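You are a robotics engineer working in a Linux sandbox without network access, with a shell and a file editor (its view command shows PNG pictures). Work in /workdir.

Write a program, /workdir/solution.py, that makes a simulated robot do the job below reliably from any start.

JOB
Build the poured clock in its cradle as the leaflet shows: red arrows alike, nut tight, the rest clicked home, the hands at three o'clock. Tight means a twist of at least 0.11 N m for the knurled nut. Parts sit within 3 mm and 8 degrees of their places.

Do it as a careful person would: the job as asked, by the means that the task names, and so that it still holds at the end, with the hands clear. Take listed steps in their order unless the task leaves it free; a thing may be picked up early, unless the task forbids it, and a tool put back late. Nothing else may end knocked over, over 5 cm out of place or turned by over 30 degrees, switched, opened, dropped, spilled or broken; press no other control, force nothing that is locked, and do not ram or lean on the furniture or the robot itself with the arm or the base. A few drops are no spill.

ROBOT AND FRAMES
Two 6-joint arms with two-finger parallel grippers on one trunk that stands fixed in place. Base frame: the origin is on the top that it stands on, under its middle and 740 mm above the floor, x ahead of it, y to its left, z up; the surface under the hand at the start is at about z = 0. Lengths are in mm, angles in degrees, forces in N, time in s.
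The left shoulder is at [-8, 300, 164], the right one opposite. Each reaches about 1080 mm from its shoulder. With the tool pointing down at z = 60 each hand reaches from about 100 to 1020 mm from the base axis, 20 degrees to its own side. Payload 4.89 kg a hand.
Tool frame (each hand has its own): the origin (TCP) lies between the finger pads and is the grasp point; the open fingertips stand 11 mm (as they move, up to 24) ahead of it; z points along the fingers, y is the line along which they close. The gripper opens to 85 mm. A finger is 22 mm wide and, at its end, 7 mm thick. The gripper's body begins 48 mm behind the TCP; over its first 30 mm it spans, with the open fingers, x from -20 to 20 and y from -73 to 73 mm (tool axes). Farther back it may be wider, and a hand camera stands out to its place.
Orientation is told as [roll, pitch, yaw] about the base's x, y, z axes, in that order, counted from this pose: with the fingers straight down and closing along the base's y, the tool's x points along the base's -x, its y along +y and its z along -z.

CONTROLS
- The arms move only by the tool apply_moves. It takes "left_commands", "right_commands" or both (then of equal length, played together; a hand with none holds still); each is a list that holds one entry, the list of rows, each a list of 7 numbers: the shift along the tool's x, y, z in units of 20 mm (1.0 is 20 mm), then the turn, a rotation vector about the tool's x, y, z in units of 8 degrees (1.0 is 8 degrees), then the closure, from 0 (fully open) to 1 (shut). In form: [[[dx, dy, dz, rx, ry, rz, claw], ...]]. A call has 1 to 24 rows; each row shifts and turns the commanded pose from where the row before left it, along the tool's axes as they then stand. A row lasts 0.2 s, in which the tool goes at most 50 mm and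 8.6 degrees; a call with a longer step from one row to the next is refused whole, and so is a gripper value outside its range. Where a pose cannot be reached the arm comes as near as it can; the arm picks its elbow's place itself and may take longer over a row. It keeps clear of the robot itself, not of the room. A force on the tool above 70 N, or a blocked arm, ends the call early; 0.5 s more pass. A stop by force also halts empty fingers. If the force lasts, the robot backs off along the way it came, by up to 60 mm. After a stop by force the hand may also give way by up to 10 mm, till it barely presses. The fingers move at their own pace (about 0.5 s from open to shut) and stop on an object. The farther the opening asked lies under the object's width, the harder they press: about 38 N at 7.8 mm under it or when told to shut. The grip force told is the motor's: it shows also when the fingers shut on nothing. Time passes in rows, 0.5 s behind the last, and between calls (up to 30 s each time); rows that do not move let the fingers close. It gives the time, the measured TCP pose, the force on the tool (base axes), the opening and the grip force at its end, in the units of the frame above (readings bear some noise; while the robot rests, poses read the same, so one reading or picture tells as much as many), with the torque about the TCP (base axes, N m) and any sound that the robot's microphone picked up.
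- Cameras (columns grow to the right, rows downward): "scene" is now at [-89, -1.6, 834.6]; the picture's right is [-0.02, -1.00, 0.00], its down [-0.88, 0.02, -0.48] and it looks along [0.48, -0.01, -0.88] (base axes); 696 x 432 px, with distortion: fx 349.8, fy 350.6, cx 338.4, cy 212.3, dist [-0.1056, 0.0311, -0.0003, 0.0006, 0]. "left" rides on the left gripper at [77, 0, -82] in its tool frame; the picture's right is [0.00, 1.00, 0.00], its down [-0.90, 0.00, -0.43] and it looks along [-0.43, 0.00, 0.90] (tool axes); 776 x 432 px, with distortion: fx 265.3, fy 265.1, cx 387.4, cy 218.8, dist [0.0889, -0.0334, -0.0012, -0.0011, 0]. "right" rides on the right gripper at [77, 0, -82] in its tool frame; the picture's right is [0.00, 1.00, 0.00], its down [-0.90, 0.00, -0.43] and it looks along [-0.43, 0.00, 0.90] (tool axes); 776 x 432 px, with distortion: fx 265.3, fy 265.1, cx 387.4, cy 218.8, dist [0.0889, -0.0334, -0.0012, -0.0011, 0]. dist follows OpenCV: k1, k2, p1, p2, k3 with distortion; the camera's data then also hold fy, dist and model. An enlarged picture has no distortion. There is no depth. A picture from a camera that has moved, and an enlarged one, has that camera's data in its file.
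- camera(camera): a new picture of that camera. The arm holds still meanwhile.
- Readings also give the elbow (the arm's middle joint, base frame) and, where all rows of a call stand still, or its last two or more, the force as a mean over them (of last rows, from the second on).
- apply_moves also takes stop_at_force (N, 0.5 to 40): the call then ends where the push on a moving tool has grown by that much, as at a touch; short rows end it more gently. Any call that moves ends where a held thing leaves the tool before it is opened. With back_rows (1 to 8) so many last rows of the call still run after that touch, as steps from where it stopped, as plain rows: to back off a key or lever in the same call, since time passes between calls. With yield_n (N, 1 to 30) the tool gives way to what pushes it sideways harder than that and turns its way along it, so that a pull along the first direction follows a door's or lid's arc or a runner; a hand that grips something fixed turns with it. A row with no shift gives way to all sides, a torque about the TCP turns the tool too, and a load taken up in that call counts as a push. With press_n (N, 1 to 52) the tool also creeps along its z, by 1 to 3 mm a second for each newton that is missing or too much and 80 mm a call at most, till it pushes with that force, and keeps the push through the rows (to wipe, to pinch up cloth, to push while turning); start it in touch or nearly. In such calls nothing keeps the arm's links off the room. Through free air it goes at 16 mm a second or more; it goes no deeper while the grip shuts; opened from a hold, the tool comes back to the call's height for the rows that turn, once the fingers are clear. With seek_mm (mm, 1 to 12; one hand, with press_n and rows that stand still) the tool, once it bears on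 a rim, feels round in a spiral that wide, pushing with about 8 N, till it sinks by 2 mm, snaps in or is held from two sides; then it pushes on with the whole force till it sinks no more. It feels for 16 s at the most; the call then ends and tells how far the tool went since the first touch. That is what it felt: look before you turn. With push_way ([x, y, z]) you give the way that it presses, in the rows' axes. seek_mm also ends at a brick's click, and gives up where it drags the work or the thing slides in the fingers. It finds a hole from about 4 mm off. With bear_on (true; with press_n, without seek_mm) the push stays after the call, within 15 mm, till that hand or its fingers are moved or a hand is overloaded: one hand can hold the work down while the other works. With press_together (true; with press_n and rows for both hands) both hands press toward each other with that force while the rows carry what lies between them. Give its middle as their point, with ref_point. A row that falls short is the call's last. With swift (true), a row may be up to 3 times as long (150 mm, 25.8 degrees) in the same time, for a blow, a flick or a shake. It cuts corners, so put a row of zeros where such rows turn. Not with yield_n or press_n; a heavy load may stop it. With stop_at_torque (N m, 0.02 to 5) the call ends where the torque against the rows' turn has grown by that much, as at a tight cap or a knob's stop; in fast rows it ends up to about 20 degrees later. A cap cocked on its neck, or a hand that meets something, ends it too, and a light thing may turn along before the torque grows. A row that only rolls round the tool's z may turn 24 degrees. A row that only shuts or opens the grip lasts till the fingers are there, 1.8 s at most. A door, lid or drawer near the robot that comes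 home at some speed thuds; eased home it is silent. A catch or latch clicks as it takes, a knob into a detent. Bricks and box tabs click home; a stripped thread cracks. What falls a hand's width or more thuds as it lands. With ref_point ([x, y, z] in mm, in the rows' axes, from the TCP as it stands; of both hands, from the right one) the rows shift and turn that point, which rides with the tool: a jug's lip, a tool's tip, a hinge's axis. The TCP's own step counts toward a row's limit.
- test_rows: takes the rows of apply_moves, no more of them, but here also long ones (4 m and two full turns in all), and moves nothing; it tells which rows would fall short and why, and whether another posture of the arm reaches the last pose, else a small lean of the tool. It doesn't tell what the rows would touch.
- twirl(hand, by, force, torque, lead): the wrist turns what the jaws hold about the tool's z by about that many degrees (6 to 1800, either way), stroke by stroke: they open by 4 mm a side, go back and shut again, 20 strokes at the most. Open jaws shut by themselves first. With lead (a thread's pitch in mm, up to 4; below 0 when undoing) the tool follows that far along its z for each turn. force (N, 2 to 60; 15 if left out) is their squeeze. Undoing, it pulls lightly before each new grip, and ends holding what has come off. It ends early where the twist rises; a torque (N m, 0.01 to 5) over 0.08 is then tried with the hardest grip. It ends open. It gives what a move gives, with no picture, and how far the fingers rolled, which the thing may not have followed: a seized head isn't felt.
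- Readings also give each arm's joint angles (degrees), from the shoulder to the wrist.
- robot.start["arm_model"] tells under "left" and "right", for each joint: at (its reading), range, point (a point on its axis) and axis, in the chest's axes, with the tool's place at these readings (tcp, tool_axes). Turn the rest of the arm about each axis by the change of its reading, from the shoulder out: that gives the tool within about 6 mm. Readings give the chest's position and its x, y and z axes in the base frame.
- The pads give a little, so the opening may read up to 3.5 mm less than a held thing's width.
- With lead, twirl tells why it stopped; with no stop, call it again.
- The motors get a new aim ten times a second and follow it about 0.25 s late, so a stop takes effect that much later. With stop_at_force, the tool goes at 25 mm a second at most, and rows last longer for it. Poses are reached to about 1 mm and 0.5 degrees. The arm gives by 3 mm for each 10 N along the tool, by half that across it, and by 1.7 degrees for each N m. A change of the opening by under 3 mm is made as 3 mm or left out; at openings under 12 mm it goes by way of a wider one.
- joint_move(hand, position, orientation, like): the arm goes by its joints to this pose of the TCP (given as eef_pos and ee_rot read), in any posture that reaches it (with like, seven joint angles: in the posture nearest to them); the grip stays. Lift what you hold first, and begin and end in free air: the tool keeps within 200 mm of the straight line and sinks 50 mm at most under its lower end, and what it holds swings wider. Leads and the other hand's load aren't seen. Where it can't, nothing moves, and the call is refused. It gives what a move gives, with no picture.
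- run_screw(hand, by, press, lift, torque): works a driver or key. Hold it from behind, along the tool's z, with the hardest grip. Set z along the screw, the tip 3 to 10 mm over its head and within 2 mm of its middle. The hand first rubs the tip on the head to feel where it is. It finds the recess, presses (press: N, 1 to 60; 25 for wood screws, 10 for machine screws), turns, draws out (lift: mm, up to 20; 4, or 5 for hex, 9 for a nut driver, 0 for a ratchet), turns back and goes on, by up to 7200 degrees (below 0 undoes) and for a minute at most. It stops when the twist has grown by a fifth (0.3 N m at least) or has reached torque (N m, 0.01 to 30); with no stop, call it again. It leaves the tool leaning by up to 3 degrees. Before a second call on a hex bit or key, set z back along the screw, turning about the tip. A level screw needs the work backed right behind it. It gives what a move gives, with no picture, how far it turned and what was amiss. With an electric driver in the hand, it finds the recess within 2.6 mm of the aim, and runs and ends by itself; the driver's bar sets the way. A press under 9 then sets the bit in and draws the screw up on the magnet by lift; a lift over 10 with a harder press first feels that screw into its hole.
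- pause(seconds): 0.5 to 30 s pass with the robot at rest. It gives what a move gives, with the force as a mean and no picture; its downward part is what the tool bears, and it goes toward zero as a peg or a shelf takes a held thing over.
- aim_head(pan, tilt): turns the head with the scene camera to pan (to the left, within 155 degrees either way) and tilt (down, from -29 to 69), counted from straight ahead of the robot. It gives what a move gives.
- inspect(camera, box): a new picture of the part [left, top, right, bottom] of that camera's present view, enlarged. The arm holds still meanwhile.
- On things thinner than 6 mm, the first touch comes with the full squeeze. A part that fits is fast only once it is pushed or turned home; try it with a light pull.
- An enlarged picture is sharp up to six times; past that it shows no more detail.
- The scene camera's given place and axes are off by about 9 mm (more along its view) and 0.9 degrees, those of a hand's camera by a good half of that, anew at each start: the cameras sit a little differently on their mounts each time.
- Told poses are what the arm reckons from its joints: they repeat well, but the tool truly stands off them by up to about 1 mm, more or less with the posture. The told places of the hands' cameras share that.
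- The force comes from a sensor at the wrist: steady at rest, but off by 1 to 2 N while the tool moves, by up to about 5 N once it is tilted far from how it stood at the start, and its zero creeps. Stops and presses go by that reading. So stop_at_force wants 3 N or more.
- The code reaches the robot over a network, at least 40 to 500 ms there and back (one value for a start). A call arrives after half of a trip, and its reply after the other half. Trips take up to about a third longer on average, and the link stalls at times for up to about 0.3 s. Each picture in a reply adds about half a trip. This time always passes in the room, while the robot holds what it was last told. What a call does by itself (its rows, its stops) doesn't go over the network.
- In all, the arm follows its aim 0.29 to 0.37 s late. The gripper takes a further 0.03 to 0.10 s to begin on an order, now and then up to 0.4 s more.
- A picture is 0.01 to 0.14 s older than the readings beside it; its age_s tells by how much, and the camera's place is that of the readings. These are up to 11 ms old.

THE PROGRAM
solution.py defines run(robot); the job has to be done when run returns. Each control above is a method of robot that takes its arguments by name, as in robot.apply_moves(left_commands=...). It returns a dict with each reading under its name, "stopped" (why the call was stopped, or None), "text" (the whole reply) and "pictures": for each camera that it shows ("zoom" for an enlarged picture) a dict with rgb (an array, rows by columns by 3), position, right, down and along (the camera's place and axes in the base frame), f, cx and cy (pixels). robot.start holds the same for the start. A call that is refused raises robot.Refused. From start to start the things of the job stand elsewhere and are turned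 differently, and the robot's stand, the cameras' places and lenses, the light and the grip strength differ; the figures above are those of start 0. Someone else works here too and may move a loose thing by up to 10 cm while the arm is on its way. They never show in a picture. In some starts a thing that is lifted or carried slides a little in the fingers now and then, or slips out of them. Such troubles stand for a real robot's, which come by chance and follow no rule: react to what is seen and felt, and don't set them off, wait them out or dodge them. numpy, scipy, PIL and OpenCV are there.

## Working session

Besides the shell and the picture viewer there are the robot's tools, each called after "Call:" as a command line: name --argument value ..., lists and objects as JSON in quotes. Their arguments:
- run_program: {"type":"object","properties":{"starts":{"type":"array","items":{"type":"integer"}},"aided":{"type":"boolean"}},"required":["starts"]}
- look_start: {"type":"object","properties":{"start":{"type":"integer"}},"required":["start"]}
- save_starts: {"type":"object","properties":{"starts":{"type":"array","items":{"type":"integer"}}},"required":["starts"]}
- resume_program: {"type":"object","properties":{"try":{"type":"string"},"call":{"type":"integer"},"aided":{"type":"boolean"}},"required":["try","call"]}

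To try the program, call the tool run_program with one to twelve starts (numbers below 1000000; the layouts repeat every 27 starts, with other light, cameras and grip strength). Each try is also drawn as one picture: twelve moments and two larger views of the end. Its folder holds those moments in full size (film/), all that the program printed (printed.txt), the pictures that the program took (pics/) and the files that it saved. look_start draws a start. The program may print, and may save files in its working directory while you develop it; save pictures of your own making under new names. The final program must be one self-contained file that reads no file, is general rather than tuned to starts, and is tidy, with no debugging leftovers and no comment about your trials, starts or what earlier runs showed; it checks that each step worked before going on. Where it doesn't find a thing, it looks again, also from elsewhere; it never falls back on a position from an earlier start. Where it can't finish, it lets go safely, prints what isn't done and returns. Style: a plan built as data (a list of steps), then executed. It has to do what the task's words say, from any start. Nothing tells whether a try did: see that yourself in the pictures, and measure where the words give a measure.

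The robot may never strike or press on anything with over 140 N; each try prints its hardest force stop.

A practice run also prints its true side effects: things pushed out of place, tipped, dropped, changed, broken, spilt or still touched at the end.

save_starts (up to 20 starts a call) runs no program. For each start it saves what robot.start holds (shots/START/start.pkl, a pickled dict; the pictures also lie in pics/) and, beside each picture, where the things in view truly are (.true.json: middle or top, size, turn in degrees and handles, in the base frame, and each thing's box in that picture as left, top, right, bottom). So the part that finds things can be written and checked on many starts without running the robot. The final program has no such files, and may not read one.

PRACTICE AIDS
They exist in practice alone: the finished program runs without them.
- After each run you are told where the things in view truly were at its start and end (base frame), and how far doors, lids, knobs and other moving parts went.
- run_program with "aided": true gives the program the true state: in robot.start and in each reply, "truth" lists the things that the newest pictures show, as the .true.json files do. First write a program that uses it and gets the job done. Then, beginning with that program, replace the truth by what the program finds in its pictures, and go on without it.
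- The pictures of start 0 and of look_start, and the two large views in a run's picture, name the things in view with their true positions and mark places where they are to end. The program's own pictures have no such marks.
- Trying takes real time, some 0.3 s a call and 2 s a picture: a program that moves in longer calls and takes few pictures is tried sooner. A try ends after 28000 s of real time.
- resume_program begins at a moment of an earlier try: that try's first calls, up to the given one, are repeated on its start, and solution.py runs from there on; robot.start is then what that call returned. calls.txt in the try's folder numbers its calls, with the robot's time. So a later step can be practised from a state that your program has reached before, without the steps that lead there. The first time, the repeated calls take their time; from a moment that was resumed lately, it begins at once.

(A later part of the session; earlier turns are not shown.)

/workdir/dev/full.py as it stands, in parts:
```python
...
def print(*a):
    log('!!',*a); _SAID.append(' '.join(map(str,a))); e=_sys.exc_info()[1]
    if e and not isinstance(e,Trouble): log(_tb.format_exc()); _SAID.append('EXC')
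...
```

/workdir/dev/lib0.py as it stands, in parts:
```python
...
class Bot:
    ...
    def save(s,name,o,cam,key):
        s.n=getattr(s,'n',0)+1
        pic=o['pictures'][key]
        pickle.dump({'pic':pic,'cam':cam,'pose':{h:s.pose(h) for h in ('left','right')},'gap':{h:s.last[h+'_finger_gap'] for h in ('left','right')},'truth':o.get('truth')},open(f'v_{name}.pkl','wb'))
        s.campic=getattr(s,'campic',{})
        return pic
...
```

```bash
cd /workdir && cmp solution.py tmp/final_v1.py && echo same && wc -l solution.py && ls -d runs/058* && ls runs/058_start168 runs/058_start168/film
```

```text
same
2861 solution.py
runs/058_start168
runs/058_start169
runs/058_start170
runs/058_start171
runs/058_start172
runs/058_start173
runs/058_start174
runs/058_start175
runs/058_start176
runs/058_start177
runs/058_start178
runs/058_start179
runs/058_start168:
calls.txt
film
film.png
pics
printed.txt
solution.py

runs/058_start168/film:
00_0s.png
01_47s.png
02_131s.png
03_208s.png
04_324s.png
05_500s.png
06_857s.png
07_1092s.png
08_1346s.png
09_1659s.png
10_2272s.png
11_2595s.png
```

View /workdir/runs/058_start168/film.png

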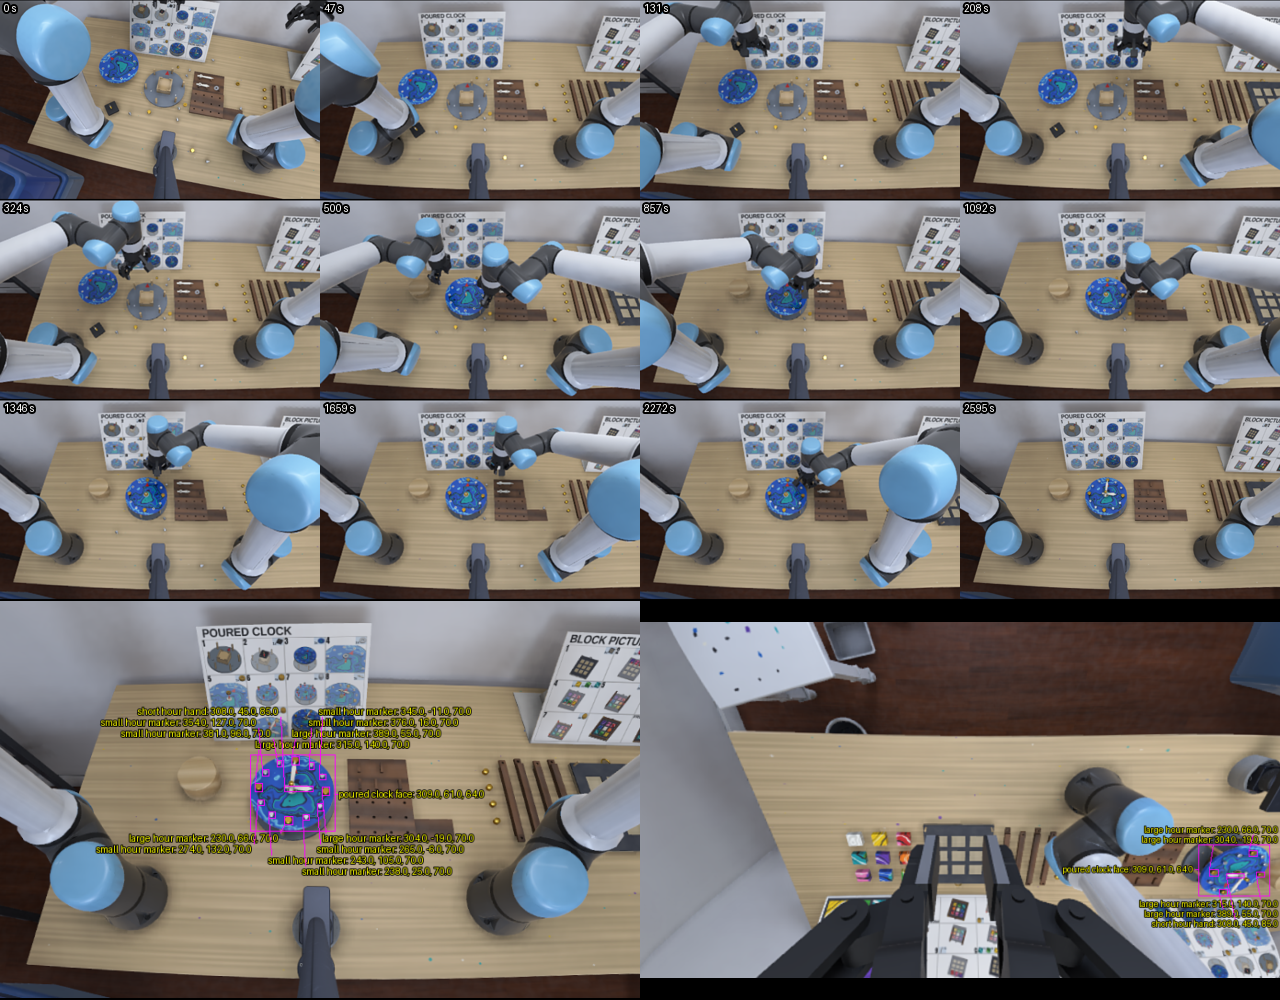

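```bash
cd /workdir && for s in $(seq 168 179); do echo "== $s"; tail -n 3 runs/058_start$s/printed.txt; ls runs/058_start$s/pics | grep png | tail -n 4 | tr '\n' ' '; echo; done; python3 -c "
from PIL import Image
print(Image.open('runs/058_start168/film.png').size, Image.open('runs/058_start168/film/11_2595s.png').size)"
```

```text
== 168
The clock is built.
956_zoom.png 960_zoom.png 979_zoom.png 999_zoom.png 
== 169
screw the nut tight: the fingers did not get hold of the nut
click large marker 1 of 4 home: a part slipped out of the fingers
The clock is built.
980_zoom.png 982_zoom.png 983_zoom.png 992_zoom.png 
== 170
click large marker 1 of 4 home: the fingers did not get hold of the large marker
click large marker 4 of 4 home: a part slipped out of the fingers
The clock is built.
964_zoom.png 965_zoom.png 968_zoom.png 991_zoom.png 
== 171
The clock is built.
971_zoom.png 972_zoom.png 977_zoom.png 999_zoom.png 
== 172
lay the movement in the nest: a part slipped out of the fingers
click small marker 8 of 8 home: a part slipped out of the fingers
The clock is built.
969_zoom.png 970_zoom.png 976_zoom.png 996_zoom.png 
== 173
The clock is built.
969_zoom.png 970_zoom.png 978_zoom.png 999_zoom.png 
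== 174
The clock is built.
985_zoom.png 987_zoom.png 988_zoom.png 991_zoom.png 
== 175
click small marker 6 of 8 home: the fingers did not get hold of the small marker
click small marker 8 of 8 home: the fingers did not get hold of the small marker
The clock is built.
967_zoom.png 968_zoom.png 978_zoom.png 998_zoom.png 
== 176
click small marker 3 of 8 home: a part slipped out of the fingers
click small marker 8 of 8 home: a part slipped out of the fingers
The clock is built.
950_zoom.png 960_zoom.png 978_zoom.png 999_zoom.png 
== 177
The clock is built.
984_zoom.png 986_zoom.png 987_zoom.png 990_zoom.png 
== 178
The clock is built.
979_zoom.png 981_zoom.png 982_zoom.png 991_zoom.png 
== 179
click small marker 3 of 8 home: a part slipped out of the fingers
The clock is built.
983_zoom.png 985_zoom.png 986_zoom.png 996_zoom.png 
(1280, 1000) (640, 400)
```

```bash
cd /workdir && cat runs/058_start175/printed.txt; python3 - <<'E'
import glob,os,re
from PIL import Image, ImageDraw
W=400
M=Image.new('RGB',(4*W,3*W))
for i,s in enumerate(range(168,180)):
    fs=sorted(glob.glob(f'runs/058_start{s}/pics/*.png'),key=lambda f:int(os.path.basename(f).split('_')[0]))
    print(s,[os.path.basename(f) for f in fs[-8:]])
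    z=[f for f in fs if 'zoom' in f]
    im=Image.open(z[-1]).convert('RGB'); im.thumbnail((W,W))
    ImageDraw.Draw(im).text((4,4),f'{s} {os.path.basename(z[-1])}',fill=(255,255,0))
    M.paste(im,((i%4)*W,(i//4)*W))
M.save('tmp/end_zoom.png')
E
```

```text
click small marker 4 of 8 home: the fingers did not get hold of the small marker
click small marker 6 of 8 home: the fingers did not get hold of the small marker
click small marker 8 of 8 home: the fingers did not get hold of the small marker
The clock is built.
168 ['1320_zoom.png', '1323_zoom.png', '1325_zoom.png', '1326_zoom.png', '1327_zoom.png', '1328_zoom.png', '1329_zoom.png', '1334_zoom.png']
169 ['1212_zoom.png', '1216_zoom.png', '1223_zoom.png', '1231_zoom.png', '1234_zoom.png', '1236_zoom.png', '1237_zoom.png', '1240_zoom.png']
170 ['1133_zoom.png', '1142_zoom.png', '1146_zoom.png', '1166_zoom.png', '1173_zoom.png', '1175_zoom.png', '1176_zoom.png', '1185_zoom.png']
171 ['1197_zoom.png', '1200_zoom.png', '1208_zoom.png', '1217_zoom.png', '1220_zoom.png', '1222_zoom.png', '1223_zoom.png', '1228_zoom.png']
172 ['1228_zoom.png', '1231_zoom.png', '1233_zoom.png', '1234_zoom.png', '1235_zoom.png', '1236_zoom.png', '1237_zoom.png', '1241_zoom.png']
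173 ['1210_zoom.png', '1212_zoom.png', '1213_zoom.png', '1217_zoom.png', '1230_zoom.png', '1232_zoom.png', '1233_zoom.png', '1236_zoom.png']
174 ['1231_zoom.png', '1236_zoom.png', '1244_zoom.png', '1256_zoom.png', '1264_zoom.png', '1266_zoom.png', '1267_zoom.png', '1270_zoom.png']
175 ['1344_zoom.png', '1347_zoom.png', '1355_zoom.png', '1375_zoom.png', '1383_zoom.png', '1385_zoom.png', '1386_zoom.png', '1390_zoom.png']
176 ['1185_zoom.png', '1189_zoom.png', '1207_zoom.png', '1210_zoom.png', '1212_zoom.png', '1213_zoom.png', '1214_zoom.png', '1219_zoom.png']
177 ['1163_zoom.png', '1170_zoom.png', '1174_zoom.png', '1195_zoom.png', '1202_zoom.png', '1204_zoom.png', '1205_zoom.png', '1215_zoom.png']
178 ['1311_zoom.png', '1320_zoom.png', '1330_zoom.png', '1337_zoom.png', '1339_zoom.png', '1340_zoom.png', '1341_zoom.png', '1346_zoom.png']
179 ['1180_zoom.png', '1183_zoom.png', '1190_zoom.png', '1198_zoom.png', '1201_zoom.png', '1203_zoom.png', '1204_zoom.png', '1209_zoom.png']
```

View /workdir/tmp/end_zoom.png

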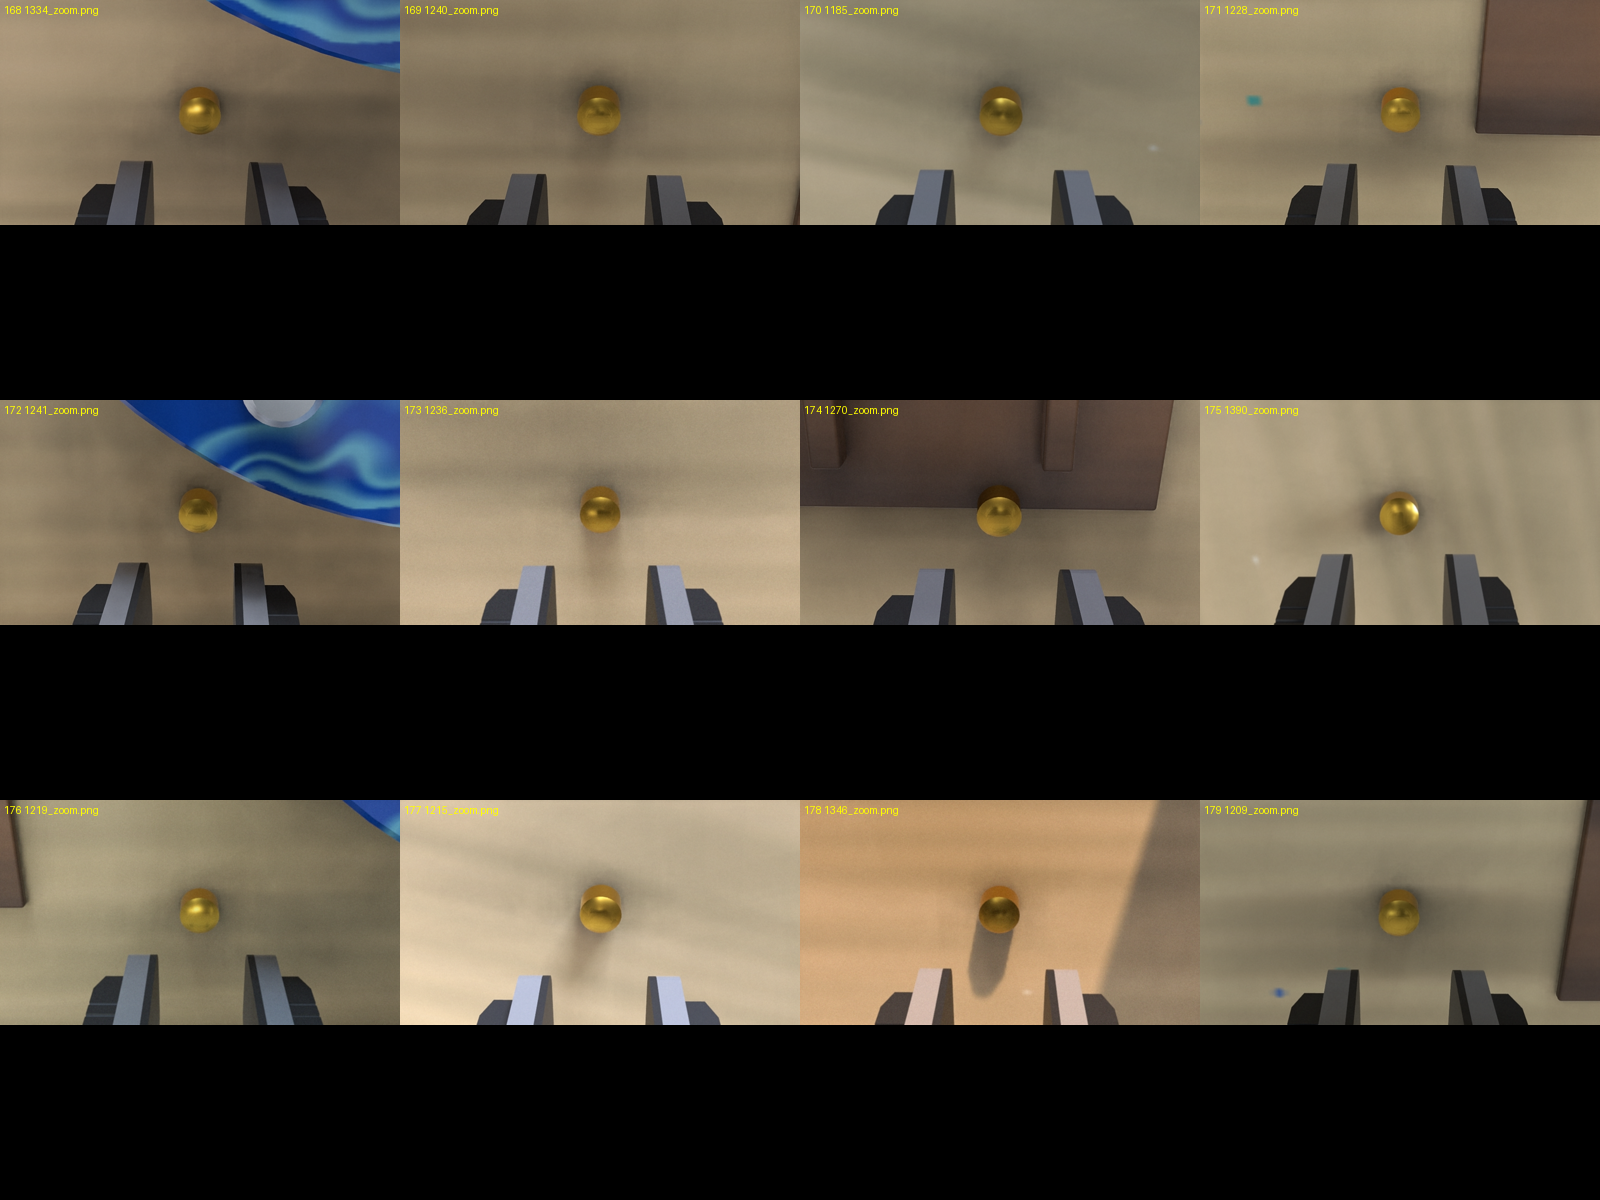

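```bash
cd /workdir && python3 - <<'E'
import glob,os
import numpy as np, cv2
from PIL import Image, ImageDraw
W=400
M=Image.new('RGB',(4*W,3*W))
for i,s in enumerate(range(168,180)):
    f=sorted(glob.glob(f'runs/058_start{s}/film/*.png'))[-1]
    a=np.array(Image.open(f).convert('RGB'))
    h=cv2.cvtColor(a,cv2.COLOR_RGB2HSV)
    m=((h[...,0]>100)&(h[...,0]<130)&(h[...,1]>150)&(h[...,2]>60)).astype(np.float32)
    m[:, :150]=0; m[:,490:]=0; m[330:]=0
    b=cv2.blur(m,(61,61))
    y,x=np.unravel_index(b.argmax(),b.shape)
    im=Image.fromarray(a).crop((x-60,y-62,x+60,y+58)).resize((W,W),Image.LANCZOS)
    ImageDraw.Draw(im).text((4,4),f'{s} {os.path.basename(f)}',fill=(255,255,0))
    M.paste(im,((i%4)*W,(i//4)*W))
M.save('tmp/end_crop.png')
E
tail -n 22 runs/058_start168/calls.txt | cut -c1-220
```

```text
1258 2550.9 s inspect
1259 2554.4 s test_rows
1260 2556.5 s apply_moves
1261 2557.8 s apply_moves
1262 2559.1 s apply_moves
1263 2559.2 s inspect
1264 2561.8 s apply_moves
1265 2562.9 s apply_moves
1266 2564.6 s apply_moves
1267 2564.8 s test_rows
1268 2568.1 s apply_moves
1269 2569.8 s apply_moves
1270 2571.1 s apply_moves
1271 2579.5 s apply_moves
1272 2580.6 s apply_moves
1273 2582.9 s apply_moves
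1274 2584.6 s apply_moves
1275 2585.7 s apply_moves
1276 2587.2 s apply_moves
1277 2587.4 s test_rows
1278 2592.9 s apply_moves
1279 2595.4 s apply_moves
```

View /workdir/tmp/end_crop.png

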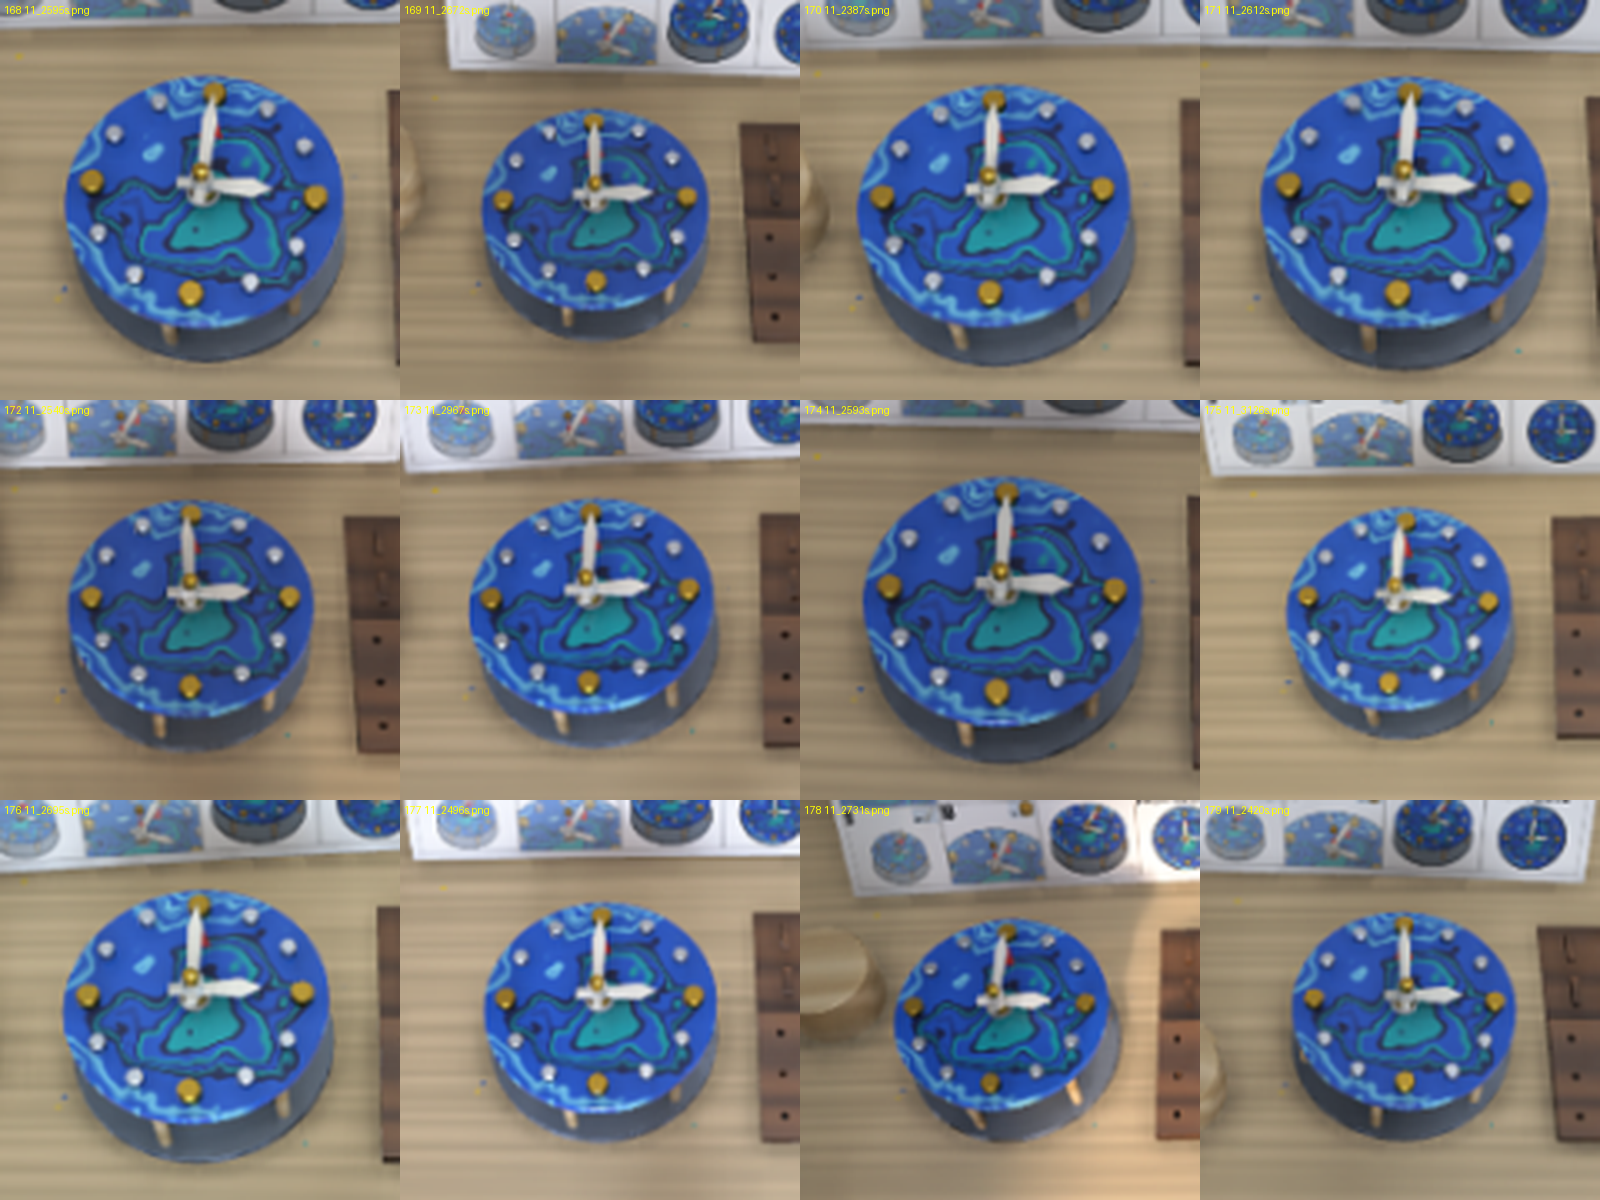

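```bash
cd /workdir && python3 -m py_compile solution.py && cmp solution.py runs/058_start179/solution.py && echo "same file as was run"; grep -nE "^(import|from) " solution.py; echo "--"; grep -nEi "\bopen\(|pickle|imwrite|imread|\.save\(|truth|debug|todo|trial|start [0-9]+|earlier run" solution.py | head; echo "--"; grep -n "print(" solution.py; echo "--"; cat runs/058_start1*/printed.txt | sed 's/.*: //' | sort | uniq -c
```

```text
same file as was run
5:import heapq
6:import re
7:from contextlib import suppress
8:from copy import copy
9:from dataclasses import dataclass, replace
10:from functools import lru_cache
11:from itertools import count as counter, islice, product
13:import cv2
14:import numpy as np
15:from scipy.optimize import least_squares
16:from scipy.spatial.distance import cdist
17:from scipy.spatial.transform import Rotation
--
--
2850:            print(f"{step.words}: {trouble}")
2859:            print("Not done:", "; ".join(step.words for step in PLAN[number:]))
2861:    print("The clock is built.")
--
     12 The clock is built.
      7 a part slipped out of the fingers
      1 the fingers did not get hold of the large marker
      1 the fingers did not get hold of the nut
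      3 the fingers did not get hold of the small marker
```

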